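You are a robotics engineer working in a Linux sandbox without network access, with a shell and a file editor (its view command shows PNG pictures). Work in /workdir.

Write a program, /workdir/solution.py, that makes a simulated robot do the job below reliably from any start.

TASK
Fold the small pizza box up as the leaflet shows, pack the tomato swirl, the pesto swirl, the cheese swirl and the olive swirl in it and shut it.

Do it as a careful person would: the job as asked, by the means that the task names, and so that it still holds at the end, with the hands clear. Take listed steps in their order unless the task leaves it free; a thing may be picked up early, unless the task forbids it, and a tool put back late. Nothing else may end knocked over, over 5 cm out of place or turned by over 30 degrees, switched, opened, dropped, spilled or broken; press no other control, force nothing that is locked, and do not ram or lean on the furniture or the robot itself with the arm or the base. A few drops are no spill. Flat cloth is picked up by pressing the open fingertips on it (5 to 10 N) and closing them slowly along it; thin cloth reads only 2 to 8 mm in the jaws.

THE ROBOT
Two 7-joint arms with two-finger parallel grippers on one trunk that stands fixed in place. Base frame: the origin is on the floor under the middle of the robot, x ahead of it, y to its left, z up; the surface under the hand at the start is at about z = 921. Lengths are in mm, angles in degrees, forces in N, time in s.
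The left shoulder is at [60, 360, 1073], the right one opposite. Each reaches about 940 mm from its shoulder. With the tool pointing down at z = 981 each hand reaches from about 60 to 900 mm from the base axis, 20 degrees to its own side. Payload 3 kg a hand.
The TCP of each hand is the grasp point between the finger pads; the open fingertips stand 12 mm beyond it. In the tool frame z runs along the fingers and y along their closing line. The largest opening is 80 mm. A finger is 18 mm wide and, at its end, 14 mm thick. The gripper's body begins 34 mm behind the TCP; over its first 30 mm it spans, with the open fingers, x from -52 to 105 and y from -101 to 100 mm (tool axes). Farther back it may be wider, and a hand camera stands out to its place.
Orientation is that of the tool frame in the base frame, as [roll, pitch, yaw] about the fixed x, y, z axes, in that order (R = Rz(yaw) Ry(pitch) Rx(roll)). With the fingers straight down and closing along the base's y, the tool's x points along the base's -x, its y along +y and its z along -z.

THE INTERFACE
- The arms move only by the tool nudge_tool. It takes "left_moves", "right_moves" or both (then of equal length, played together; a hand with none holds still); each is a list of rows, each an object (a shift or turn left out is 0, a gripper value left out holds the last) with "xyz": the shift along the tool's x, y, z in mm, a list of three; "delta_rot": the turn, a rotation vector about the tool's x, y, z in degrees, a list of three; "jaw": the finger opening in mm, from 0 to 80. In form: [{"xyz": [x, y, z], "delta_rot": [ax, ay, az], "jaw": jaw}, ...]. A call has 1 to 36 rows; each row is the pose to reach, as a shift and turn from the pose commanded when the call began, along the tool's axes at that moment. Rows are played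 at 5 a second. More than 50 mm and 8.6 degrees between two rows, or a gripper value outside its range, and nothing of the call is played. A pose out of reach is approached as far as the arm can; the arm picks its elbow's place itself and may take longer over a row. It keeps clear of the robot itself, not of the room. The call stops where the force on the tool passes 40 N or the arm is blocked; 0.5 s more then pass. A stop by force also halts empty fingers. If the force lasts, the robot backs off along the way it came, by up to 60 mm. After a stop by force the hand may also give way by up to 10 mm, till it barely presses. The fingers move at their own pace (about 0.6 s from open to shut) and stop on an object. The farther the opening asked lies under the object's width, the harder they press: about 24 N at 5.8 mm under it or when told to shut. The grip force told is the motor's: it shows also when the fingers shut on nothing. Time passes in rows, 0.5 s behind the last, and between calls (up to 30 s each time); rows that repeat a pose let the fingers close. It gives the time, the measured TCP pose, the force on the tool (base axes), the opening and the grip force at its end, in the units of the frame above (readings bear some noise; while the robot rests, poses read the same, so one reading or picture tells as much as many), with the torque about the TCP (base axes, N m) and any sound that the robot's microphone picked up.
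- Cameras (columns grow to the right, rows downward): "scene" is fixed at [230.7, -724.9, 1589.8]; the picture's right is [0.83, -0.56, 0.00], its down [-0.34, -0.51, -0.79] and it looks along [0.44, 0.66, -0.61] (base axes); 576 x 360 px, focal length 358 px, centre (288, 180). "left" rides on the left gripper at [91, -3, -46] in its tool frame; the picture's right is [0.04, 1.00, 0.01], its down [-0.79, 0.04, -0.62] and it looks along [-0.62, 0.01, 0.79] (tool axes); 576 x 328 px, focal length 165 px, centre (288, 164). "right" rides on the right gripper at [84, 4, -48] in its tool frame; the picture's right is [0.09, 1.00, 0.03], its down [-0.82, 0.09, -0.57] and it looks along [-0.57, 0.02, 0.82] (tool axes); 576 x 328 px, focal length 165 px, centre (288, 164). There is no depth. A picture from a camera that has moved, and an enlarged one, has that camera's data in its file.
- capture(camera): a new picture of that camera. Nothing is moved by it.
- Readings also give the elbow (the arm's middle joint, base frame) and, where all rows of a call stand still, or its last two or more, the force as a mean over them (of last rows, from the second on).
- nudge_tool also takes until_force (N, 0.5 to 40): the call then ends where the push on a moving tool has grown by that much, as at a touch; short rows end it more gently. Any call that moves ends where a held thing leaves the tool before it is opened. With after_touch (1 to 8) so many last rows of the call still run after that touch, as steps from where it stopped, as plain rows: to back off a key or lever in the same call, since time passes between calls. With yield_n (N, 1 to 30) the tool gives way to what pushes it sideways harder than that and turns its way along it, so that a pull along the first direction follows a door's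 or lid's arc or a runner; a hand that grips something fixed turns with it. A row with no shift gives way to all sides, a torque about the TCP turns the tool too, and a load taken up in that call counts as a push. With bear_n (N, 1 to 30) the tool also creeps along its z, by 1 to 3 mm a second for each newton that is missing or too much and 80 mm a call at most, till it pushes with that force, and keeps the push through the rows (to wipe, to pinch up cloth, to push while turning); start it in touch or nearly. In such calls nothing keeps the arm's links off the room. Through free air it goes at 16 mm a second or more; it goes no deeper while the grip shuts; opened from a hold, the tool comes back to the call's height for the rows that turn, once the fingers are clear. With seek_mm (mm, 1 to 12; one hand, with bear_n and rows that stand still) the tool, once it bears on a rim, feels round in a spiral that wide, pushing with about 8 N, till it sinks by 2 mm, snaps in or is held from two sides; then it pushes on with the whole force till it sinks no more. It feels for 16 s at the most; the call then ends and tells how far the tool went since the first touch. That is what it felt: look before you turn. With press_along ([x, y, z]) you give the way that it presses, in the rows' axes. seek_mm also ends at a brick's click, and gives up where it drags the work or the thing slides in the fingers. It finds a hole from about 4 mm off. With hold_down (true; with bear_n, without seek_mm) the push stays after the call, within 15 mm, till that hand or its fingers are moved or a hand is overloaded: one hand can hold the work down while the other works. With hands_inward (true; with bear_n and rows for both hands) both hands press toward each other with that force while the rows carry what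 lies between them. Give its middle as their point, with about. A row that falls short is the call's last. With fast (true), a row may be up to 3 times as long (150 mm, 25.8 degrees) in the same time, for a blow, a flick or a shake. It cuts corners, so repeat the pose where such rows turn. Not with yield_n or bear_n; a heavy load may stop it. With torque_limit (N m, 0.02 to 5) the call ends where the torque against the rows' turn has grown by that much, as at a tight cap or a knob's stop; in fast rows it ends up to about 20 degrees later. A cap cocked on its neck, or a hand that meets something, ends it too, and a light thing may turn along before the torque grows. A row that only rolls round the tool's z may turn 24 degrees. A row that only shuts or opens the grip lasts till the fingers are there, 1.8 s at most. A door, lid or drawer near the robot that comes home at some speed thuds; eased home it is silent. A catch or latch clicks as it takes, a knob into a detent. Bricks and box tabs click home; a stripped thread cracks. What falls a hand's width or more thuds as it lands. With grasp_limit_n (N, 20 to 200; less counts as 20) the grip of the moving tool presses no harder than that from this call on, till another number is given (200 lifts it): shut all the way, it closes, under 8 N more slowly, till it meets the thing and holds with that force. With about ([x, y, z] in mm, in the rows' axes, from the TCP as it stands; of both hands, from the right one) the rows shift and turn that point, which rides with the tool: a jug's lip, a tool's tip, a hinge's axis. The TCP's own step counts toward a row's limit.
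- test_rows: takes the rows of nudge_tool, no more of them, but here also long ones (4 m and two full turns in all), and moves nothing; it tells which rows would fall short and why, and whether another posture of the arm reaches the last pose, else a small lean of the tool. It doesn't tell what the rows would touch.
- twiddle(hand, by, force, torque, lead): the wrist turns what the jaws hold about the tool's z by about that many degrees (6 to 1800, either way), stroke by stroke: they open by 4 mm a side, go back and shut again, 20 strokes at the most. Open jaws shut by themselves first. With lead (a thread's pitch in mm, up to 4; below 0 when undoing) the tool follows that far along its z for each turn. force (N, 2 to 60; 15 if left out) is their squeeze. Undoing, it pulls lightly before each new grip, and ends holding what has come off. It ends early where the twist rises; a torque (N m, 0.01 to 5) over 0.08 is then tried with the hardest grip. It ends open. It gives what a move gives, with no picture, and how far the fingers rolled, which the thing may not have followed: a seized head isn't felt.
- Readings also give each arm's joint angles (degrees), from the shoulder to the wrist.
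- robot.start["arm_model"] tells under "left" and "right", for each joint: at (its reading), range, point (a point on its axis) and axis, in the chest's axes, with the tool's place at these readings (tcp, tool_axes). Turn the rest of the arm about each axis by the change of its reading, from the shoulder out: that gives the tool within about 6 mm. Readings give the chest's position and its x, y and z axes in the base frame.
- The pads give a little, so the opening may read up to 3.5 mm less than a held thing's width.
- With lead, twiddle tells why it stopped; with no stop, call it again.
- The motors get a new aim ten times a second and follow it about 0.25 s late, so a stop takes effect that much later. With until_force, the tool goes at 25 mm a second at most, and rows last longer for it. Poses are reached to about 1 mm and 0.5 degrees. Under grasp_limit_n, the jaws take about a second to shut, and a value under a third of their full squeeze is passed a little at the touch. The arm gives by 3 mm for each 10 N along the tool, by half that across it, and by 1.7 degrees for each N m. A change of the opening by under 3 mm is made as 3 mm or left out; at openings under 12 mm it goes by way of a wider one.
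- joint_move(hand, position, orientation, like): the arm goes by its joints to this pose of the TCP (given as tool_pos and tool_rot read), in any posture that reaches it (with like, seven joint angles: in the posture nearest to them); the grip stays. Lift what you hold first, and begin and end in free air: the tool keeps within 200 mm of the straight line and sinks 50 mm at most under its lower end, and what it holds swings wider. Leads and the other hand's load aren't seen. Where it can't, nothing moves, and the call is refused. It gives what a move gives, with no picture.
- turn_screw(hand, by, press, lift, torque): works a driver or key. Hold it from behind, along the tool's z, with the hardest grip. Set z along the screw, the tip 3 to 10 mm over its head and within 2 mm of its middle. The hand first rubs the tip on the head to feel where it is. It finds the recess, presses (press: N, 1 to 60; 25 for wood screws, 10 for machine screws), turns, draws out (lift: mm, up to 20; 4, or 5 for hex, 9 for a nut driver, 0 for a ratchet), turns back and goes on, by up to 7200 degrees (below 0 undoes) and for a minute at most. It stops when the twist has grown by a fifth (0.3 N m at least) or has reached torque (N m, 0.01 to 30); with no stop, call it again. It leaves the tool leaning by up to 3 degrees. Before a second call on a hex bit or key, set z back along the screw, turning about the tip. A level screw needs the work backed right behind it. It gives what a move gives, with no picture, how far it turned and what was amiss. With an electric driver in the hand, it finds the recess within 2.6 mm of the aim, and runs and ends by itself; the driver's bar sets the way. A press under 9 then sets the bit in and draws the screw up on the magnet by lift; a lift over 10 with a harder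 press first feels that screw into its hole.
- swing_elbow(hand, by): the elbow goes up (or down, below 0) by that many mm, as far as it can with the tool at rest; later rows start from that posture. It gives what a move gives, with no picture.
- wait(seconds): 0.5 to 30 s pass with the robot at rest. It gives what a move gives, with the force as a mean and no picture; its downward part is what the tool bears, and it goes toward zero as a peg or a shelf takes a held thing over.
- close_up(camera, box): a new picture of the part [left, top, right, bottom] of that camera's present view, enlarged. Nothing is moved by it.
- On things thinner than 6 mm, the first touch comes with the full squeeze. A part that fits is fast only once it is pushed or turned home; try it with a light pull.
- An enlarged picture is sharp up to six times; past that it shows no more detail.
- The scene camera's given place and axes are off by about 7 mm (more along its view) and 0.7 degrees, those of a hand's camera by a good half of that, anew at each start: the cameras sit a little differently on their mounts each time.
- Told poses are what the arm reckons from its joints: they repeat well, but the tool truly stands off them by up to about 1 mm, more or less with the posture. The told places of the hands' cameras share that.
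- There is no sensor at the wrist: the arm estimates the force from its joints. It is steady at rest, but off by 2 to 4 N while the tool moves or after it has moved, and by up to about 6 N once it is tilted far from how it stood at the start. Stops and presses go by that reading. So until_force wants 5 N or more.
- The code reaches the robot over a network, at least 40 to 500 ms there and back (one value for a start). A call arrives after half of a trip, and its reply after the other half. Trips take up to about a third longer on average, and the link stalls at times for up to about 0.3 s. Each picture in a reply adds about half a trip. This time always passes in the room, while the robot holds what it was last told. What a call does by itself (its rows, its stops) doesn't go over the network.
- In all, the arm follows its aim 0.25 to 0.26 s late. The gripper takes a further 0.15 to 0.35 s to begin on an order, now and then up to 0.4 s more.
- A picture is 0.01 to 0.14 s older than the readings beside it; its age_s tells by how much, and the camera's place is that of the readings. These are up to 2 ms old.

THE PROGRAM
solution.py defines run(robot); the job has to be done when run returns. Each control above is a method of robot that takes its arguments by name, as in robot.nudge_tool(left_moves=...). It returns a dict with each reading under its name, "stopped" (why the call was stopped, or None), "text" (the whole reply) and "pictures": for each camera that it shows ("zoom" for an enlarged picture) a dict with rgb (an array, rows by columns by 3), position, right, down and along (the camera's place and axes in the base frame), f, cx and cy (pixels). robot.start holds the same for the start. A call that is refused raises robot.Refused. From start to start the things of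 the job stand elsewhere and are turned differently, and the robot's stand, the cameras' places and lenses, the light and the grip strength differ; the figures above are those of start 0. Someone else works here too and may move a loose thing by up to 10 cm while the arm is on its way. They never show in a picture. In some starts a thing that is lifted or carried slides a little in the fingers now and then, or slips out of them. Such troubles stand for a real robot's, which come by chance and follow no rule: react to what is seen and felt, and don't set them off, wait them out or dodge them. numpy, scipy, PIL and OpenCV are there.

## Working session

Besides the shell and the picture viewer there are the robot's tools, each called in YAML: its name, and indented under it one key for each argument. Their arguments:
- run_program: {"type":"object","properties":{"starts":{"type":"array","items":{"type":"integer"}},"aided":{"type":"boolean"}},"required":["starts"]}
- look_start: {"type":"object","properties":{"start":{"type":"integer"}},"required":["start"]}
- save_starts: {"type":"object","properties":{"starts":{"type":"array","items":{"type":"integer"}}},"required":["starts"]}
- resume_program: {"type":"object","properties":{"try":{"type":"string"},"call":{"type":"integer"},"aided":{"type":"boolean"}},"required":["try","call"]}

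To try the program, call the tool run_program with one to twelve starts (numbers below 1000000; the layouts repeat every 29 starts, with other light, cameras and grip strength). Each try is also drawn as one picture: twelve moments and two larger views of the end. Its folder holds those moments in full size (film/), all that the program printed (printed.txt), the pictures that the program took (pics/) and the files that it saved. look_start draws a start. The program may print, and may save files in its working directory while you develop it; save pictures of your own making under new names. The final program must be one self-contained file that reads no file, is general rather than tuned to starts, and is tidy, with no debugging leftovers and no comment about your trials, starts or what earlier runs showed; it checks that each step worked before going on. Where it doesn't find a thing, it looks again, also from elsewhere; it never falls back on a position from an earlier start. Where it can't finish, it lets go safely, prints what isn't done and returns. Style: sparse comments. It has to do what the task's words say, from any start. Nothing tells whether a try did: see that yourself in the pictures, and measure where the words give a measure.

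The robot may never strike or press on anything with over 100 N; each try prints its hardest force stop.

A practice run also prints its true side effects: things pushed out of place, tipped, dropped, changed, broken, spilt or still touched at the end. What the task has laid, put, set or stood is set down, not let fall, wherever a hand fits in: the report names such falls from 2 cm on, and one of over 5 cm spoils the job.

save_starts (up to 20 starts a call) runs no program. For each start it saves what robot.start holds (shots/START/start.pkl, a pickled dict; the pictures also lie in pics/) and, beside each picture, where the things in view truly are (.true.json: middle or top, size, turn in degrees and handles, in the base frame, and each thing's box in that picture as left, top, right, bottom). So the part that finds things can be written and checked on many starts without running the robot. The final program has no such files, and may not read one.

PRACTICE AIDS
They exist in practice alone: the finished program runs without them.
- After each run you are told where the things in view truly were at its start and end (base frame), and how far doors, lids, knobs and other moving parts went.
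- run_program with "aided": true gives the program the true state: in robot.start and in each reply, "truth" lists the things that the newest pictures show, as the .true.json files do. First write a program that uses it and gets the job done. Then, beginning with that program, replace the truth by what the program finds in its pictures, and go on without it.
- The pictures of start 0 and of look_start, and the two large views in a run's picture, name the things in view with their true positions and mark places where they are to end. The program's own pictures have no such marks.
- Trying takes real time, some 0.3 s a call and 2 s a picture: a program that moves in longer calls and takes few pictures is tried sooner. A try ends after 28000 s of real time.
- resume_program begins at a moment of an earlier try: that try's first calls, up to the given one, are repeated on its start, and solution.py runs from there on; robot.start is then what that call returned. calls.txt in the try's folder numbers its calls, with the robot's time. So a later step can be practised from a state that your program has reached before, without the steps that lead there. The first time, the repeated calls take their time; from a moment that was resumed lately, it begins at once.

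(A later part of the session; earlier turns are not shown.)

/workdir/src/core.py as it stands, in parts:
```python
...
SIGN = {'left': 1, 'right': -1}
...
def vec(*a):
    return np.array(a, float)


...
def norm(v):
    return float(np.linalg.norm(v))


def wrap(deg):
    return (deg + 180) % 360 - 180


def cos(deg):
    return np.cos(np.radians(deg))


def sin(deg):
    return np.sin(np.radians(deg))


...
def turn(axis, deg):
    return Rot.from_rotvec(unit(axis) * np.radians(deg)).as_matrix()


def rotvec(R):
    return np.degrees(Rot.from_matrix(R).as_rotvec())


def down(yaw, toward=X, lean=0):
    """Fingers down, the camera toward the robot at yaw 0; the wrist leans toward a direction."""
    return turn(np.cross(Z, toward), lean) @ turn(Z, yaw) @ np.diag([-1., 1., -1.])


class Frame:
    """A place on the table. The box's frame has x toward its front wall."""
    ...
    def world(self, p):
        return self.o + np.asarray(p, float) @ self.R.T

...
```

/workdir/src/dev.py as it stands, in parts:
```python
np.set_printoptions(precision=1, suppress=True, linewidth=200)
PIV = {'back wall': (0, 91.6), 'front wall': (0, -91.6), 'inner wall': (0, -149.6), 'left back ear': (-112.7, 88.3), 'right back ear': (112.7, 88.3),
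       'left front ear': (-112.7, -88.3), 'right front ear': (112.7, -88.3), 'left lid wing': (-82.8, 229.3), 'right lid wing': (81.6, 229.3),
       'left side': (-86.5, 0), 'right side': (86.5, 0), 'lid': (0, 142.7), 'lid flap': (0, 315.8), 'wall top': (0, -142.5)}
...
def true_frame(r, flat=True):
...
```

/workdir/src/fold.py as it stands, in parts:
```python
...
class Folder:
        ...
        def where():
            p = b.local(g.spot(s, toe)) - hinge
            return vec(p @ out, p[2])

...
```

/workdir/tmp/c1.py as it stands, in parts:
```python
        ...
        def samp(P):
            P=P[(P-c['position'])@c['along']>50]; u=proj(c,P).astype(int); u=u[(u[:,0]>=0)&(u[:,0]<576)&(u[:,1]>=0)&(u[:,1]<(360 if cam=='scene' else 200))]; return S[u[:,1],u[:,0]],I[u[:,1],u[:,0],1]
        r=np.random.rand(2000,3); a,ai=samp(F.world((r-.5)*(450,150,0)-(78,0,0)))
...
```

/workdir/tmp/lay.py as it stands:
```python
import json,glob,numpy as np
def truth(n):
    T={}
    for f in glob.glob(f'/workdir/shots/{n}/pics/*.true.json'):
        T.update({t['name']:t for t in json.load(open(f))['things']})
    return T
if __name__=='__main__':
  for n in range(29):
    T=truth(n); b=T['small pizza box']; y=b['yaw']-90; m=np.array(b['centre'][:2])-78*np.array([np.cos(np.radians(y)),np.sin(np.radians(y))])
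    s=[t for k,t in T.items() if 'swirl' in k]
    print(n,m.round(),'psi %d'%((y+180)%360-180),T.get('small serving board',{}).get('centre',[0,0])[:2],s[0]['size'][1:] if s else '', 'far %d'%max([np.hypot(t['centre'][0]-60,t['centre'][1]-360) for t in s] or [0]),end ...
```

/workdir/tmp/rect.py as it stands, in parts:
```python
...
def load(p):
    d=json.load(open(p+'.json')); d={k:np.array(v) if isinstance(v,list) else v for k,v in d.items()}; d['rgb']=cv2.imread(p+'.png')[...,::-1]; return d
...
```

View /workdir/tmp/a.png

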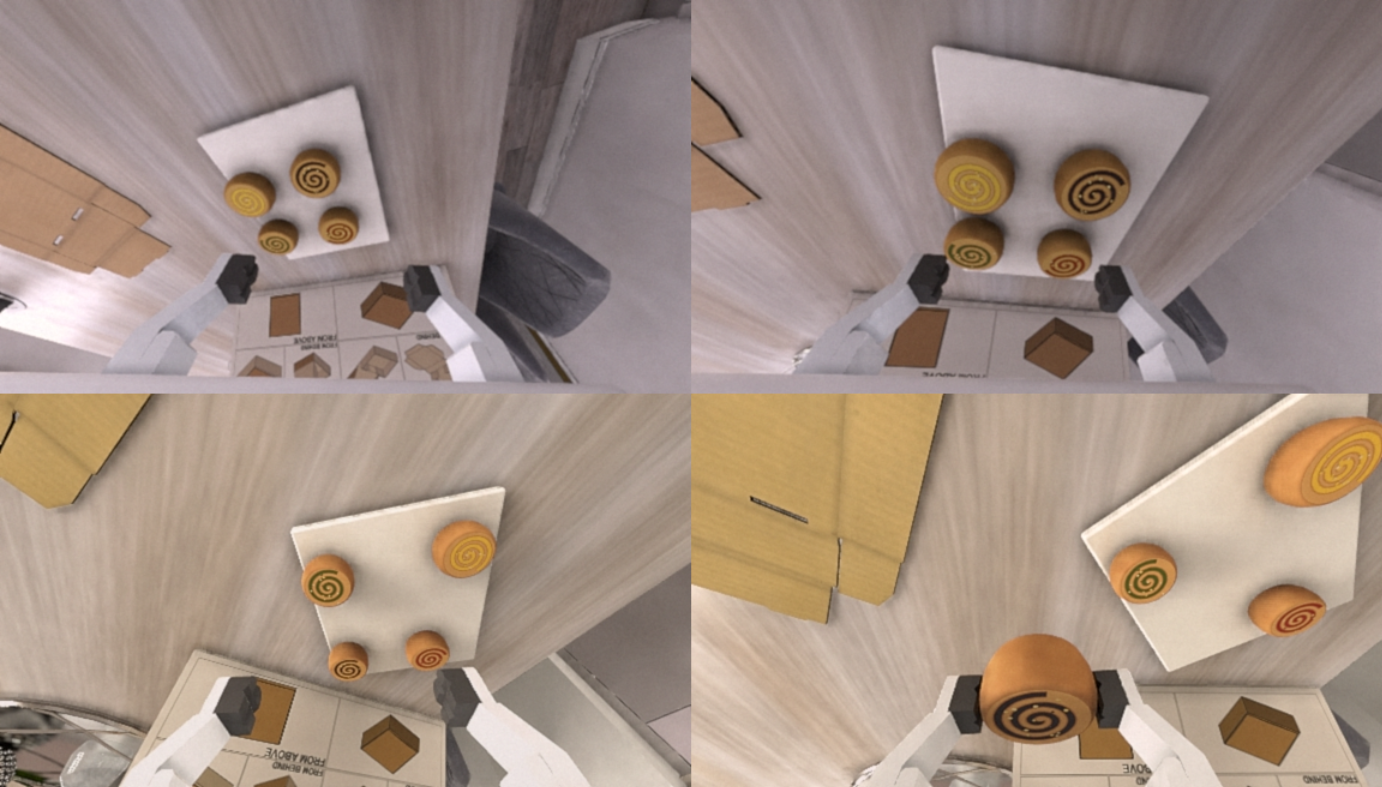

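```bash
cd /workdir && cat > src/vision.py <<'E'


# The blank, flat, in the box's frame: parent panel, a point of the crease, the way out from it, corners.
def strip(u0, v0, u1, v1=None):
    return [(u0, v0), (u0, -v0), (u1, -(v1 or v0)), (u1, v1 or v0)]


CARD = 3.2
PANELS = {
    'base': (None, (0, 0), X, strip(-91.5, 86.5, 91.5)),
    'front': ('base', (91.5, 0), X, strip(91.5, 87.5, 142.5)),
    'top': ('front', (142.5, 0), X, strip(142.5, 87.5, 149.6, 83.5)),
    'inner': ('top', (149.6, 0), X, strip(149.6, 83.5, 199.5, 81)),
    'back': ('base', (-91.5, 0), -X, strip(-91.5, 87, -142.7)),
    'lid': ('back', (-142.7, 0), -X, strip(-142.7, 82.2, -315.8)),
    'flap': ('lid', (-315.8, 0), -X, strip(-315.8, 77, -357.5, 66))}
for _s, _k in SIGN.items():
    for _name, _parent, _at, _out, _corners in (
            ('side', 'base', (0, 86.5), Y * _k, [(88.3, 86.5), (88.3, 137.5), (-88.3, 137.5), (-88.3, 86.5)]),
            ('front ear', _s + ' side', (88.3, 0), X,
             [(88.3, 89.5), (147.5, 89.5), (147.5, 125.5), (127.5, 135.5), (88.3, 135.5)]),
            ('back ear', _s + ' side', (-88.3, 0), -X,
             [(-88.3, 89.5), (-145.5, 89.5), (-145.5, 125.5), (-125.5, 135.5), (-88.3, 135.5)]),
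            ('wing', 'lid', (0, 82.2), Y * _k,
             [(-149, 82.2), (-152, 92.2), (-174, 112.2), (-197, 124.5), (-291, 124.5), (-308, 82.2)])):
        PANELS[_s + ' ' + _name] = (_parent, vec(*_at) * (1, _k), _out, np.array(_corners) * (1, _k))
CREASES = list(PANELS)[1:]
SLABS = {name: np.array([(u, v, z) for z in (0, CARD) for u, v in p[3]]) for name, p in PANELS.items()}


def folded(angles):
    """The corners of each panel with the creases at these angles."""
    place = {'base': (np.eye(3), np.zeros(3))}
    for name, a in zip(CREASES, angles):
        parent, at, out, _ = PANELS[name]
        (R, t), Q, p = place[parent], turn((out[1], -out[0], 0), a), vec(*at, CARD / 2)
        place[name] = (R @ Q, t + R @ (p - Q @ p))
    return [SLABS[name] @ R.T + t for name, (R, t) in place.items()]


def bun(x, y, foot, width, height):
    round_ = np.arange(0, 360, 20)
    return np.vstack([np.c_[x + r * width * cos(round_), y + r * width * sin(round_), 0 * round_ + foot + z * height]
                      for z, r in ((0, .43), (.2, .485), (.45, .5), (.75, .475), (1, .39))])


def lookup(image, px, outside=0):
    flat = np.clip(px.reshape(-1, 2), -9, 9999).astype(np.float32) - .5
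    n = len(flat)
    flat = np.resize(flat, (n // 2048 + 1, 2048, 2))
    return cv2.remap(image, flat, None, cv2.INTER_LINEAR, borderValue=outside).ravel()[:n].reshape(px.shape[:-1])


def grid(*axes):
    return np.stack(np.meshgrid(*axes, indexing='ij'), -1).reshape(-1, len(axes)).astype(float)


class View:
    """A picture, with maps of what is yellower than the table and of what the fingers leave open."""

    def __init__(self, picture, table_z, side=None, hand=None, mount=np.zeros(6)):
        self.side, self.mount = side, mount
        self.eye = vec(*picture['position'])
        self.axes = np.array([picture[k] for k in ('right', 'down', 'along')], float)
        self.f, self.centre = picture['f'], vec(picture['cx'], picture['cy'])
        self.rgb = cv2.GaussianBlur(np.asarray(picture['rgb'], np.float32), (0, 0), .8)
        warm, blue = self.rgb[..., :2].mean(2), self.rgb[..., 2]
        self.open = np.ones(blue.shape, np.float32)
        if hand:
            p, R, jaw = hand
            for k in (1, -1):
                finger = np.vstack([grid((-13, 13), (-4, 19), (-6, 16)), grid((-18, 18), (-4, 32), (-36,))])
                px = self.project(p + (finger + Y * jaw / 2) * (1, k, 1) @ R.T)
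                cv2.fillConvexPoly(self.open, cv2.convexHull(px.astype(np.int32)), 0)
            self.open[-30:] = 0
        px = self.project(grid(np.arange(360, 900, 12), np.arange(-550, 450, 12), (table_z,)))
        px = px[lookup(self.open, px) > .99]
        tint = np.log((warm + 10) / (blue + 10))
        tints, greys = (lookup(tint, px), lookup(warm, px)) if len(px) > 50 else (tint.ravel(), warm.ravel())
        table = tints < np.percentile(tints, 25) + .15
        self.tint = tint - np.float32(np.median(tints[table]))
        self.light = warm / np.float32(np.median(greys[table]))
        self.yellow = np.clip((self.tint - .09) / .12, 0, 1)
        sure = (self.tint > .2) & (self.open > 0)
        self.blue = blue - warm * np.float32(np.median(blue[sure] / warm[sure]) if sure.any() else .6)
        self.vote = (2 * self.yellow - 1) * self.open

    def project(self, P, mount=None):
        m = self.mount if mount is None else mount
        q = (P - self.eye) @ (Rot.from_rotvec(m[3:], degrees=True).as_matrix() @ self.axes).T + m[:3]
        return np.where(q[..., 2:] > 8, self.centre + self.f * q[..., :2] / np.maximum(q[..., 2:], 8), -1e5)

    def outline(self, bodies):
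        """Points (two corner numbers and a share) and normals on the joint outline of convex bodies."""
        found, hulls, first = [np.zeros((0, 7))], [], 0
        for px in bodies:
            if px.min() > -1e4:
                a = cv2.convexHull(px.astype(np.float32), returnPoints=False)[:, 0]
                b = np.roll(a, -1)
                d = px[b] - px[a]
                length = np.linalg.norm(d, axis=1) + 1e-9
                normal = np.c_[d[:, 1], -d[:, 0]] / length[:, None]
                hulls.append((normal, (normal * px[a]).sum(1)))
                for i, j, n, count in zip(a, b, normal, np.minimum(np.round(length / 3), 60).astype(int)):
                    t = (np.arange(count)[:, None] + .5) / max(count, 1)
                    found.append(np.c_[np.tile((first + i, first + j, *n), (count, 1)), t, px[i] + t * (px[j] - px[i])])
            first += len(px)
        found = np.vstack(found)
        normal, px = found[:, 2:4], found[:, 5:]

        def covered(by):
            return np.any([((px + by * normal) @ n.T < c).all(1) for n, c in hulls], axis=0)

        keep = ~covered(.5) & ~covered(2) & ~covered(4) & covered(-2.5)
        keep &= (lookup(self.open, px + 4 * normal) > .99) & (lookup(self.open, px - 4 * normal) > .99)
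        return found[keep, 0].astype(int), found[keep, 1].astype(int), found[keep, 4:5], normal[keep]

    def edges(self, px, normal, reach):
        """How far along each normal the yellow ends; nan where it doesn't."""
        t = np.arange(-reach - 2.5, reach + 2.6, .25)
        line = px[:, None] + t[:, None] * normal[:, None]
        across = normal[:, None, ::-1] * (1, -1)
        blue = sum(lookup(self.blue, line + k * across) for k in (-1, 0, 1))
        tint = sum(lookup(self.tint, line + k * across) for k in (-1, 0, 1)) / 3
        inside, outside = tint[:, :-20], tint[:, 20:]
        step = (blue[:, 14:-6] - blue[:, 6:-14]) * (inside > .13) * (outside < np.minimum(.2, inside - .08))
        best = step.argmax(1)
        return np.where((step.max(1) > 0) & (best > 0) & (best < step.shape[1] - 1), t[best + 10], np.nan)

    def agreement(self, bodies):
        mask = np.zeros(self.vote.shape, np.uint8)
        for px in map(self.project, bodies):
            if px.min() > -1e4:
                cv2.fillConvexPoly(mask, cv2.convexHull((px * 8 - 4).astype(np.int32)), 1, shift=3)
        return float((self.vote * mask).sum())


def fit_outline(views, shape, guess, spread, reaches=(9, 6, 4, 2.5, 2.5), mounts=lambda q, view: None):
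    """Fits shape(q) to the yellow outline. Gives q, its errors and, per view, the share of outline that matches."""
    guess, spread = np.append(guess, 0), np.append(spread, .4)
    q, free = guess.copy(), np.flatnonzero(spread)
    for reach in reaches:
        bodies = shape(q[:-1])
        cuts = np.cumsum([len(b) for b in bodies])[:-1]
        nudged = [q] + [q + .01 * spread * (np.arange(len(q)) == i) for i in free[:-1]]
        corners = [np.vstack(shape(p[:-1])) for p in nudged]
        rows, gaps, match = [], [], []
        for view in views:
            px = np.array([view.project(c, mounts(p, view)) for c, p in zip(corners, nudged)])
            i, j, t, normal = view.outline(np.split(px[0], cuts))
            px = px[:, i] + t * (px[:, j] - px[:, i])
            gap = view.edges(px[0], normal, reach) - q[-1]
            ok = np.isfinite(gap)
            rows.append(np.c_[((px[1:] - px[0]) * normal).sum(2).T * 100, np.full(len(i), spread[-1])][ok])
            gaps.append(gap[ok])
            match.append((np.abs(gap[ok]) < 1.5).sum() / max(len(gap), 20))
        J, gap, prior = np.vstack(rows), np.concatenate(gaps), (guess - q)[free] / spread[free]
        step = np.zeros(len(free))
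        for width in np.geomspace(reach, max(.6, reach / 6), 6):
            W = J.T / (1 + ((gap - J @ step) / width) ** 2)
            H = W @ J + np.eye(len(free))
            step = np.linalg.solve(H, W @ gap + prior)
        q[free] += step * spread[free]
    error = np.zeros(len(q))
    error[free] = np.sqrt(np.diag(np.linalg.inv(H))) * spread[free]
    return q[:-1], error[:-1], np.array(match)


def best_place(views, bodies, z, xs, ys, yaws):
    """The place at which most of the box falls on yellow."""
    spots = np.vstack([(b[:len(b) // 2] - b.mean(0)) * k + b.mean(0) for b in bodies for k in (.8, .4)])
    shifts = grid(xs, ys, (z,))
    score = np.array([sum(lookup(v.vote, v.project(shifts[:, None] + spots @ turn(Z, yaw).T)).mean(1) for v in views)
                      for yaw in yaws])
    i, j = np.unravel_index(score.argmax(), score.shape)
    return Frame(shifts[j], yaws[i])
E
cat > tmp/v1.py <<'E'
import pickle,time,sys
for f in ('core','vision','dev'): exec(open(f'src/{f}.py').read())
FLAT=folded(np.zeros(14))
RES=[]
for n in (2902,2910,2928,2908):
    D=pickle.load(open(f'runs/051_start{n}/views.pkl','rb')); T={}
    for d in D[:9]: T.update(d[4])
    o,B=true_frame({'truth':[dict(t,name=k) for k,t in T.items()]}); ty=wrap(rotvec(B)[2]-90)
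    z={2902:919.9,2910:926.3,2928:922.1,2908:935.2}[n]
    mk=lambda d,z:View(d[2],z,d[1],(*d[3],80) if d[3] else None)
    t=time.time(); V=[mk(d,925) for d in D if d[0]=='survey']
    F=best_place(V,FLAT,925,np.arange(300,900,25),np.arange(-500,250,25),np.arange(0,360,10)); t1=time.time()
    q,e,m=fit_outline(V,lambda q:[Frame(q[:3],q[3]).world(b) for b in FLAT],[*F.o,F.yaw],[30,30,10,10],(14,9,6,4,2.5))
    print(n,'coarse',F.o-o,wrap(F.yaw-ty).round(1),'fit',q[:3]-o,wrap(q[3]-ty).round(1),m.round(2).tolist(),round(t1-t,1),round(time.time()-t1,1))
    V=[mk(d,z) for d in D if d[0]=='calib']
    for ss in (.02,0):
        q2,e,m=fit_outline(V,lambda q:[Frame(q[:3],q[3]).world(b*q[4]) for b in FLAT],[*q[:2],z,q[3],1,*[0]*12],[10,10,0,3,ss,*[3,3,5,.4,.4,.4]*2],mounts=lambda q,v:q[5:11] if v.side=='left' else q[11:17])
        print('   cal',q2[:3]-o,wrap(q2[3]-ty).round(2),q2[4].round(4),q2[5:],(m*100).round(),round(time.time()-t1,1))
    for v in V: v.mount=q2[5:11] if v.side=='left' else q2[11:17]
    RES.append((n,V,q2))
pickle.dump({n:q for n,V,q in RES},open('tmp/cal.pkl','wb'))
k=2.4; U,Vv=np.meshgrid(np.arange(-370,215,1/k),np.arange(-150,150,1/k)); acc=0; w=0
for n,V,q in RES:
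    P=Frame(q[:3],q[3]).world(np.stack([U,Vv,0*U+1.6],-1))
    for v in V:
        px=v.project(P); ww=lookup(v.open,px)/np.linalg.norm(P-v.eye,axis=2)**4; acc=acc+np.stack([lookup(v.rgb[...,c].copy(),px) for c in (2,1,0)],-1)*ww[...,None]; w=w+ww
im=(acc/w[...,None]).astype(np.uint8)
for b in FLAT:
    b=b[:len(b)//2]
    for a,c in zip(b,np.roll(b,1,0)):
        for t in np.arange(0,1,4/norm(a-c)): p=((a+(c-a)*t)[:2]+(370,150))*k; im[int(round(p[1])),int(round(p[0]))]=(255,0,0)
cv2.imwrite('tmp/a.png',im)
E
python3 tmp/v1.py
```

```text
2902 coarse [-15.8  14.3   5. ] 0.3 fit [-2.   5.4  3.8] 0.2 [0.3, 0.76, 0.74, 0.9, 0.16] 1.2 0.2
   cal [-0.3 -0.3 -0.1] 0.0 0.9883 [-1.8 -0.7 -3.3  0.3 -0.   0.3  5.   1.6 -4.4  0.2  0.1  0.1] [95. 89. 84. 93. 91. 94. 96. 86.] 0.6
   cal [ 0.3 -0.6 -0.1] 0.01 1.0 [-1.6 -1.3 -1.2  0.2 -0.1  0.4  5.5  0.9 -2.5  0.2  0.1  0.1] [94. 88. 81. 84. 89. 89. 95. 85.] 0.9
2910 coarse [-1.8 12.4 -1. ] 3.8 fit [ 1.   1.2 -7.6] 0.2 [0.81, 0.95, 0.83, 0.84, 0.02] 1.2 0.2
   cal [-0.8  0.6  0.3] 0.4 0.9939 [ 1.6 -0.3 -6.8  0.4  0.2  0.4  0.   0.2  0.9 -0.1 -0.2  0.1] [ 86.  94.  93. 100.  94.  99.  86.  99.] 0.6
   cal [-0.4  0.7  0.3] 0.35 1.0 [ 1.6 -0.9 -5.7  0.3  0.2  0.3 -0.1  0.   2.  -0.1 -0.2  0.1] [83. 94. 98. 98. 93. 97. 86. 99.] 0.9
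2928 coarse [-142.4  -47.8    3. ] -176.3 fit [-152.7  -49.8    4.8] -178.5 [0.32, 0.28, 0.43, 0.24, 0.24] 1.1 0.2
   cal [-151.8  -49.9    0.1] -177.34 0.9986 [-3.  -0.9 -9.4 -0.1  0.1 -0.4  6.6  0.6  0.   0.2 -0.6 -0.2] [34. 33. 20. 28. 17. 30. 36. 25.] 0.6
   cal [-151.9  -50.1    0.1] -177.32 1.0 [-2.7 -0.4 -9.  -0.1  0.1 -0.4  6.5  0.7  0.3  0.3 -0.6 -0.2] [32. 32. 19. 31. 18. 30. 37. 26.] 0.9
2908 coarse [ -40.9 -151.1   -9. ] 176.0 fit [ -42.9 -151.5    9.6] -178.0 [0.36, 0.32, 0.29, 0.27, 0.08] 0.9 0.2
   cal [ -38.4 -155.2    1.2] -177.38 1.0208 [  1.8 -14.1   6.3  -2.4  -0.9   0.5  -1.8  -3.2   0.1   0.4   0.7  -0.5] [18. 28. 17. 25. 24. 30. 34. 34.] 0.6
   cal [ -37.4 -152.5    1.2] -177.26 1.0 [ -0.7 -12.8   3.8  -2.1  -0.5   0.8  -1.4  -2.7  -3.7   0.3   0.6  -0.5] [29. 20. 19. 21. 24. 24. 34. 36.] 0.9
```

View /workdir/tmp/a.png

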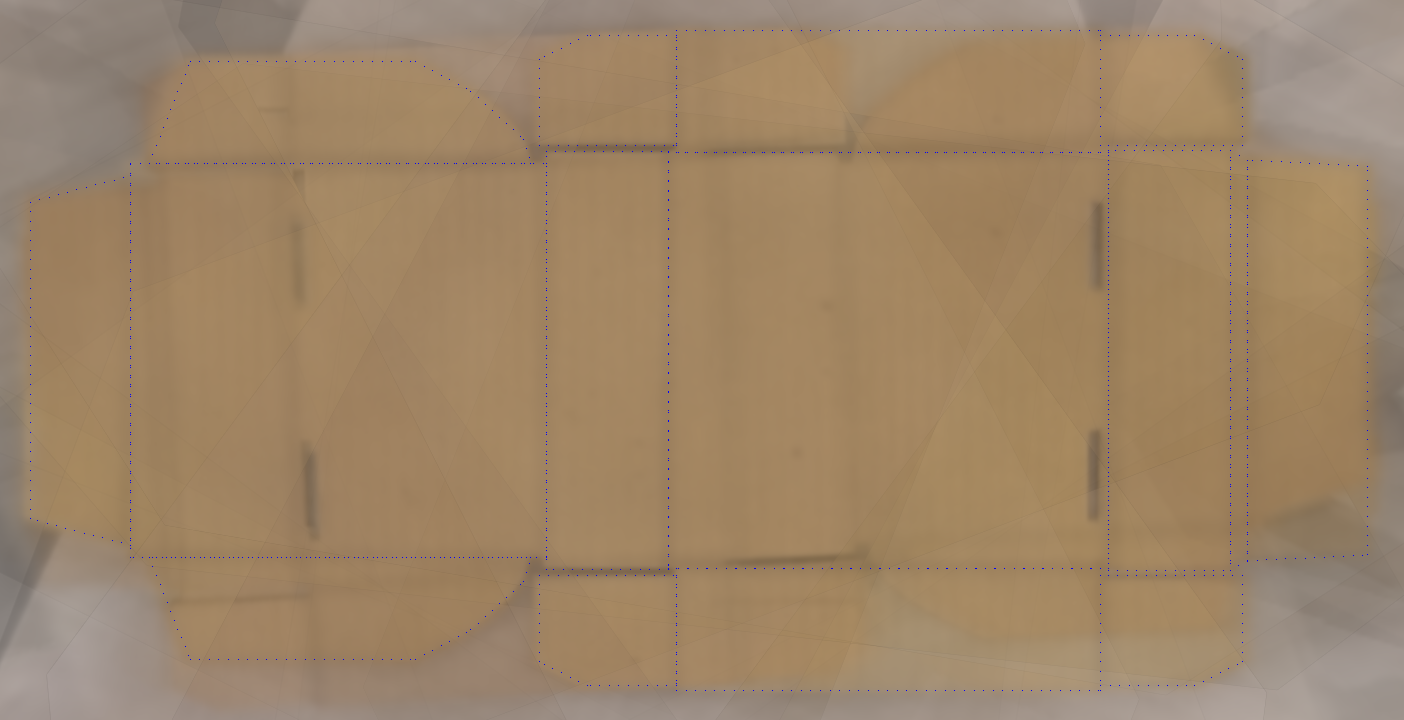

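```bash
cd /workdir && python3 - <<'E'
s=open('tmp/v1.py').read()
s=s.replace("    q,e,m=fit_outline(V,lambda q:[Frame(q[:3],q[3]).world(b) for b in FLAT],[*F.o,F.yaw],[30,30,10,10],(14,9,6,4,2.5))",
"""    C=[]
    for G in (F,Frame(F.world((-156,0,0)),F.yaw+180)):
        G=best_place(V,FLAT,925,G.o[0]+np.arange(-32,33,8),G.o[1]+np.arange(-32,33,8),G.yaw+np.arange(-9,10,3))
        C.append(fit_outline(V,lambda q:[Frame(q[:3],q[3]).world(b) for b in FLAT],[*G.o,G.yaw],[30,30,10,10]))
    q,e,m=max(C,key=lambda c:c[2].mean())""")
s+='''
for name,b in zip(PANELS,FLAT): pass
names=[n for n,b in zip(PANELS,FLAT) for _ in b]; ALL=np.vstack(FLAT); R={}
for n,V,q in RES:
    B=[Frame(q[:3],q[3]).world(b) for b in FLAT]
    for v in V:
        P=[v.project(b) for b in B]; i,j,t,nn=v.outline(P); P=np.vstack(P); px=P[i]+t*(P[j]-P[i]); g=v.edges(px,nn,3)
        for a,c,x in zip(i,j,g):
            if np.isfinite(x): R.setdefault((names[a],*sorted([tuple(ALL[a][:2].round().astype(int).tolist()),tuple(ALL[c][:2].round().astype(int).tolist())])),[]).append(x)
for k,x in sorted(R.items()):
    if len(x)>60: print(*k,len(x),'%.2f'%np.median(x),end=' ; ')
'''
open('tmp/v1.py','w').write(s)
E
python3 tmp/v1.py
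```

```text
2902 coarse [-15.8  14.3   5. ] 0.3 fit [-2.   5.2  4.5] 0.2 [0.31, 0.78, 0.74, 0.9, 0.14] 1.2 0.4
   cal [-0.3 -0.2 -0.1] 0.03 0.988 [-1.7 -0.7 -3.3  0.3 -0.1  0.4  5.1  1.7 -4.4  0.3  0.1  0.2] [95. 89. 83. 93. 90. 94. 96. 87.] 0.8
   cal [ 0.4 -0.6 -0.1] 0.01 1.0 [-1.7 -1.3 -1.2  0.2 -0.1  0.4  5.5  0.9 -2.5  0.2  0.1  0.1] [95. 90. 82. 84. 89. 89. 95. 84.] 1.1
2910 coarse [-1.8 12.4 -1. ] 3.8 fit [ 0.9  1.1 -7.6] 0.2 [0.81, 0.95, 0.8, 0.85, 0.02] 1.2 0.3
   cal [-0.8  0.6  0.3] 0.42 0.9943 [ 1.6 -0.4 -6.7  0.4  0.2  0.4  0.1  0.2  1.  -0.1 -0.2  0.1] [ 86.  94.  93. 100.  95.  98.  85.  99.] 0.7
   cal [-0.4  0.7  0.3] 0.35 1.0 [ 1.7 -0.9 -5.7  0.3  0.2  0.3 -0.1  0.1  2.1 -0.1 -0.2  0.1] [83. 94. 98. 98. 93. 98. 85. 99.] 1.1
2928 coarse [-142.4  -47.8    3. ] -176.3 fit [-1.   3.5 13.7] 0.5 [0.81, 0.57, 0.71, 0.36, 0.8] 1.2 0.3
   cal [-1.  -0.6  0.1] -0.01 0.99 [-0.4  2.5 -7.2  0.5 -0.5 -0.2  4.7  0.5  2.7  0.2 -0.3 -0.2] [95. 96. 95. 90. 91. 92. 73. 88.] 0.8
   cal [-0.5 -0.4  0.1] 0.03 1.0 [-0.9  1.8 -5.5  0.4 -0.4 -0.1  4.7  0.3  4.6  0.2 -0.3 -0.2] [95. 96. 94. 85. 91. 92. 71. 88.] 1.1
2908 coarse [ -40.9 -151.1   -9. ] 176.0 fit [-2.8  0.4 14.8] -0.7 [0.45, 0.47, 0.4, 0.44, 0.23] 1.3 0.3
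   cal [ 0.3 -0.3  1.2] 0.2 0.9987 [-3.6  4.2  1.9 -0.4 -0.2 -0.5  1.6 -2.7 -3.8  0.2  0.1 -0.2] [ 92.  94.  99.  96. 100. 100.  96.  98.] 0.8
   cal [ 0.3 -0.3  1.2] 0.19 1.0 [-3.6  4.2  2.2 -0.4 -0.2 -0.5  1.6 -2.8 -3.5  0.2  0.1 -0.3] [ 91.  94.  99.  96. 100. 100.  96.  98.] 1.1
flap (-358, -66) (-358, 66) 381 0.25 ; flap (-358, -66) (-316, -77) 106 0.00 ; flap (-358, 66) (-316, 77) 112 0.00 ; inner (150, -84) (200, -81) 138 0.25 ; inner (150, 84) (200, 81) 165 0.00 ; inner (200, -81) (200, 81) 522 0.25 ; left back ear (-146, 90) (-146, 126) 222 0.75 ; left back ear (-146, 126) (-126, 136) 139 0.25 ; left back ear (-126, 136) (-88, 136) 237 0.00 ; left front ear (88, 136) (128, 136) 184 0.00 ; left front ear (128, 136) (148, 126) 97 0.25 ; left front ear (148, 90) (148, 126) 144 0.50 ; left side (-88, 138) (88, 138) 993 0.00 ; left wing (-308, 82) (-291, 124) 140 0.50 ; left wing (-291, 124) (-197, 124) 387 0.25 ; left wing (-197, 124) (-174, 112) 160 0.75 ; left wing (-174, 112) (-152, 92) 186 1.00 ; right back ear (-146, -126) (-146, -90) 216 0.50 ; right back ear (-146, -126) (-126, -136) 124 0.25 ; right back ear (-126, -136) (-88, -136) 215 0.25 ; right front ear (88, -136) (128, -136) 152 0.00 ; right front ear (128, -136) (148, -126) 81 0.50 ; right front ear (148, -126) (148, -90) 113 0.50 ; right side (-88, -138) (88, -138) 1001 0.00 ; right wing (-308, -82) (-291, -124) 154 0.50 ; right wing (-291, -124) (-197, -124) 387 0.25 ; right wing (-197, -124) (-174, -112) 137 0.75 ; right wing (-174, -112) (-152, -92) 165 1.25 ; 
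```

```bash
cd /workdir && python3 - <<'E'
s=open('src/vision.py').read()
s=s.replace("(147.5, 89.5), (147.5, 125.5), (127.5, 135.5)","(148, 89.5), (148, 126), (128, 135.5)").replace("(-145.5, 89.5), (-145.5, 125.5), (-125.5, 135.5)","(-146.3, 89.5), (-146.3, 126), (-126, 135.5)")
s=s.replace("[(-149, 82.2), (-152, 92.2), (-174, 112.2), (-197, 124.5), (-291, 124.5), (-308, 82.2)]","[(-149, 82.2), (-151, 93), (-172, 113), (-196, 124.5), (-291.5, 124.5), (-308.5, 82.2)]")
s+='''

def mean_seen(views, image, P, least=1):
    """The mean of a map over the views that show each point; 0 where too few do."""
    seen = [(lookup(v.open, v.project(P)) > .99, lookup(image(v).astype(np.float32), v.project(P))) for v in views]
    count = sum(ok for ok, _ in seen)
    return sum(ok * value for ok, value in seen) / np.maximum(count, 1) * (count >= least)


def find_table_edge(views, z):
    """The near edge, as a frame whose x points onto the table."""
    lines, ys = grid(np.arange(120, 440, 4), np.arange(-12, 12.1, .75)), np.arange(-600, 500, 12)
    P = np.stack(np.broadcast_arrays(lines[:, :1] - ys * np.tan(np.radians(lines[:, 1:])), ys, z), -1)
    score = 0
    for v in views:
        on, off = v.project(P + 7 * X), v.project(P - 7 * X)
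        inside = lookup(v.light, on)
        plain = (lookup(v.vote, on) < -.5) & (lookup(v.vote, off) < 0) & (inside > .65)
        score += (np.clip(inside - lookup(v.light, off), 0, .25) * plain).sum(1)
    x, yaw = lines[score.argmax()]
    return Frame((x, 0, z), yaw)


def find_posts(views, edge):
    """Spots where something dark stands on the table."""
    P = edge.world(grid(np.arange(60, 620, 10), np.arange(-760, 100, 10), (0,)))
    dark = [mean_seen(views, lambda v: v.light < .62, P + Z * h, 2) for h in (25, 45, 65)]
    return P[np.mean(dark, axis=0) > .8, :2]


def find_swirls(views, edge, count):
    """Rough middles of round orange things with no orange about them."""
    xs, ys = np.arange(40, 640, 4), np.arange(-300, 660, 4)
    P = edge.world(grid(xs, ys, (25,))).reshape(len(xs), len(ys), 3)
    orange = mean_seen(views, lambda v: np.clip((v.tint - .12) / .2, 0, 1), P).astype(np.float32)
    r = np.hypot(*np.mgrid[-12:13, -12:13]) * 4
    disc, ring = r < 21, (r > 35) & (r < 48)
    score = cv2.filter2D(orange, -1, disc / disc.sum() - ring / ring.sum())
    found = []
    while len(found) < count and score.max() > .45:
        found.append(P[np.unravel_index(score.argmax(), score.shape)])
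        score[np.linalg.norm(P - found[-1], axis=2) < 42] = 0
    return np.reshape(found, (-1, 3))
'''
open('src/vision.py','w').write(s)
E
cat > tmp/v2.py <<'E'
import pickle,time,sys,glob; sys.path.insert(0,'tmp')
from lay import truth
from rect import load
for f in ('core','vision','dev'): exec(open(f'src/{f}.py').read())
ims=[]; OUT={}
for d in sorted(glob.glob('runs/048_*')+glob.glob('runs/051_*')):
    n=int(d.split('start')[1]); T=truth(n%29); z=T['small pizza box']['foot_top_z'][0]
    fs=[f[:-4] for f in sorted(glob.glob(d+'/pics/*.png'))]; fs=[f for f in fs if '000_' not in f][:4]
    V=[]
    for i,f in enumerate(fs):
        s=f.split('_')[-1]; x,lean=((420,25),(520,-15 if '048' in d else -5))[i//2]
        V.append(View(load(f),z,s,(vec(x,230*SIGN[s],1250),down(-10*(s=='left'),X,lean),80)))
    t=time.time(); E=find_table_edge(V,z); P=find_posts(V,E); S=find_swirls(V,E,6)
    C=np.array([t['centre'] for k,t in T.items() if 'swirl' in k])
    print(n,'edge',E.o[0],E.yaw,'posts',len(P),(P.min(0),P.max(0)) if len(P) else '','sw',[round(min(np.linalg.norm(C[:,:2]-p[:2],axis=1))) for p in S],round(time.time()-t,1))
    v=V[1]; im=v.rgb[...,::-1].astype(np.uint8).copy()
    for p in v.project(E.world(grid((0,),np.arange(-600,500,30),(0,)))): cv2.circle(im,tuple(p.astype(int).tolist()),2,(0,0,255),-1)
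    im[v.open==0]//=2; ims.append(cv2.resize(im,None,fx=.6,fy=.6,interpolation=cv2.INTER_AREA))
cv2.imwrite('tmp/a.png',np.vstack([np.hstack(ims[i:i+4]) for i in (0,4,8)]))
cal=pickle.load(open('tmp/cal.pkl','rb'))
for n,q in cal.items():
    D=[d for d in pickle.load(open(f'runs/051_start{n}/views.pkl','rb')) if d[0]=='swirl']; T=D[0][4]
    V=[View(d[2],q[2],d[1],(*d[3],80),q[5:11]) for d in D]
    S=find_swirls(V,Frame((280,0,q[2]),0),4)
    r,e,m=fit_outline(V,lambda q:[bun(*p,*q[:3]) for p in q[3:].reshape(-1,2)],[q[2]+12,52,24,*S[:,:2].ravel()],[3,5,3,*[10]*8])
    tt=[t for k,t in T.items() if 'swirl' in k]; C=np.array([t['centre'][:2] for t in tt])
    print(n,r[:3],tt[0]['foot_top_z'],tt[0]['size'],[min(C-p,key=norm) for p in r[3:].reshape(-1,2)],m*100,e[:3])
D=pickle.load(open('runs/050_start26/views.pkl','rb')); V=[View(d[1],917.4,d[0],(*d[2],80)) for d in D]
ang=[85 if ('side' in c or 'ear' in c) else 0 for c in CREASES]; sp=[10 if a else 0 for a in ang]
shape=lambda q:[Frame(q[:3],q[3]).world(b) for b in folded(q[4:18])]
t=time.time(); q,e,m=fit_outline(V,shape,[495,-85,917.4,-33,*ang,*[0]*12],[10,10,0,3,*sp,*[3,3,5,.4,.4,.4]*2],mounts=lambda q,v:q[18:24] if v.side=='left' else q[24:])
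print(q[:4],{c:(round(a),round(b,1)) for c,a,b in zip(CREASES,q[4:],e[4:].tolist()) if a},q[18:],m*100,time.time()-t)
E
python3 tmp/v2.py
```

```text
13 edge 236.0 3.75 posts 111 (array([ 676.5, -655.2]), array([ 800. , -450.8])) sw [6, 214, 8, 2, 6, 181] 0.1
16 edge 284.0 0.75 posts 94 (array([ 691. , -753.3]), array([ 823.9, -534.6])) sw [4, 9, 8, 3, 113, 147] 0.1
19 edge 212.0 0.75 posts 116 (array([ 629. , -753.3]), array([ 751.9, -534.3])) sw [6, 6, 3, 5, 159] 0.1
20 edge 252.0 -4.5 posts 54 (array([ 602.9, -753.9]), array([ 661.9, -620.3])) sw [4, 5, 3, 4, 246, 195] 0.1
22 edge 252.0 -3.75 posts 113 (array([ 616.5, -722.5]), array([ 727.7, -505.8])) sw [4, 2, 5, 4, 263] 0.1
9 edge 252.0 -5.25 posts 69 (array([ 600.9, -732.9]), array([ 699.5, -525.5])) sw [1, 2, 3, 3, 178, 171] 0.1
2902 edge 272.0 -5.25 posts 5 (array([ 649.1, -530. ]), array([ 685.2, -486.5])) sw [3, 3, 3, 2, 126, 211] 0.1
2908 edge 348.0 5.25 posts 50 (array([ 792.1, -617.8]), array([ 947. , -448.6])) sw [2, 7, 10, 8, 295] 0.1
2910 edge 232.0 1.5 posts 100 (array([ 653.1, -606.7]), array([ 757. , -418.3])) sw [2, 206, 3, 11, 12, 169] 0.1
2915 edge 268.0 -0.75 posts 128 (array([ 671.2, -766.7]), array([ 798.5, -515.5])) sw [3, 1, 6, 2, 265, 239] 0.1
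2926 edge 320.0 -1.5 posts 147 (array([ 707.8, -704.4]), array([ 863.1, -470.3])) sw [3, 131, 8, 4, 6, 391] 0.1
2928 edge 260.0 0.0 posts 96 (array([ 670., -610.]), array([ 780., -420.])) sw [3, 4, 1, 3, 194] 0.1
2902 [933.6  49.5  27.4] [933.0, 958.0] [49.0, 49.0, 25.0] [array([-1.2,  0. ]), array([-0.1,  0.7]), array([-0.9,  0.2]), array([-139.5, -135. ])] [100.   90.1 100. ] [0.3 0.3 0.5]
2910 [940.5  54.6  26.4] [939.0, 964.0] [53.0, 53.0, 25.0] [array([1. , 0.5]), array([0.3, 0.8]), array([ 1.7, -0. ]), array([ 0.9, -0.6])] [100.   99.4  98. ] [0.4 0.3 0.5]
2928 [936.5  55.2  26.7] [935.0, 960.0] [54.0, 54.0, 25.0] [array([ 0.1, -0.2]), array([0.2, 0.2]), array([ 0.7, -0.1]), array([ 0. , -0.7])] [100.  100.   99.5] [0.4 0.4 0.5]
2908 [948.6  57.2  25.7] [946.0, 970.0] [56.0, 56.0, 24.0] [array([ 0.1, -0.5]), array([-0.1,  0.1]), array([0.6, 0.4]), array([ 0.6, -0.5])] [100.  100.   99.2] [0.3 0.3 0.4]Traceback (most recent call last):
  File "/workdir/tmp/v2.py", line 31, in <module>
    t=time.time(); q,e,m=fit_outline(V,shape,[495,-85,917.4,-33,*ang,*[0]*12],[10,10,0,3,*sp,*[3,3,5,.4,.4,.4]*2],mounts=lambda q,v:q[18:24] if v.side=='left' else q[24:])
                         ~~~~~~~~~~~^^^^^^^^^^^^^^^^^^^^^^^^^^^^^^^^^^^^^^^^^^^^^^^^^^^^^^^^^^^^^^^^^^^^^^^^^^^^^^^^^^^^^^^^^^^^^^^^^^^^^^^^^^^^^^^^^^^^^^^^^^^^^^^^^^^^^^^
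  File "<string>", line 149, in fit_outline
  File "<string>", line 90, in project
  File "scipy/spatial/transform/_rotation.pyx", line 1280, in scipy.spatial.transform._rotation.Rotation.from_rotvec
ValueError: Expected `rot_vec` to have shape (3,) or (N, 3), got (4,)
```

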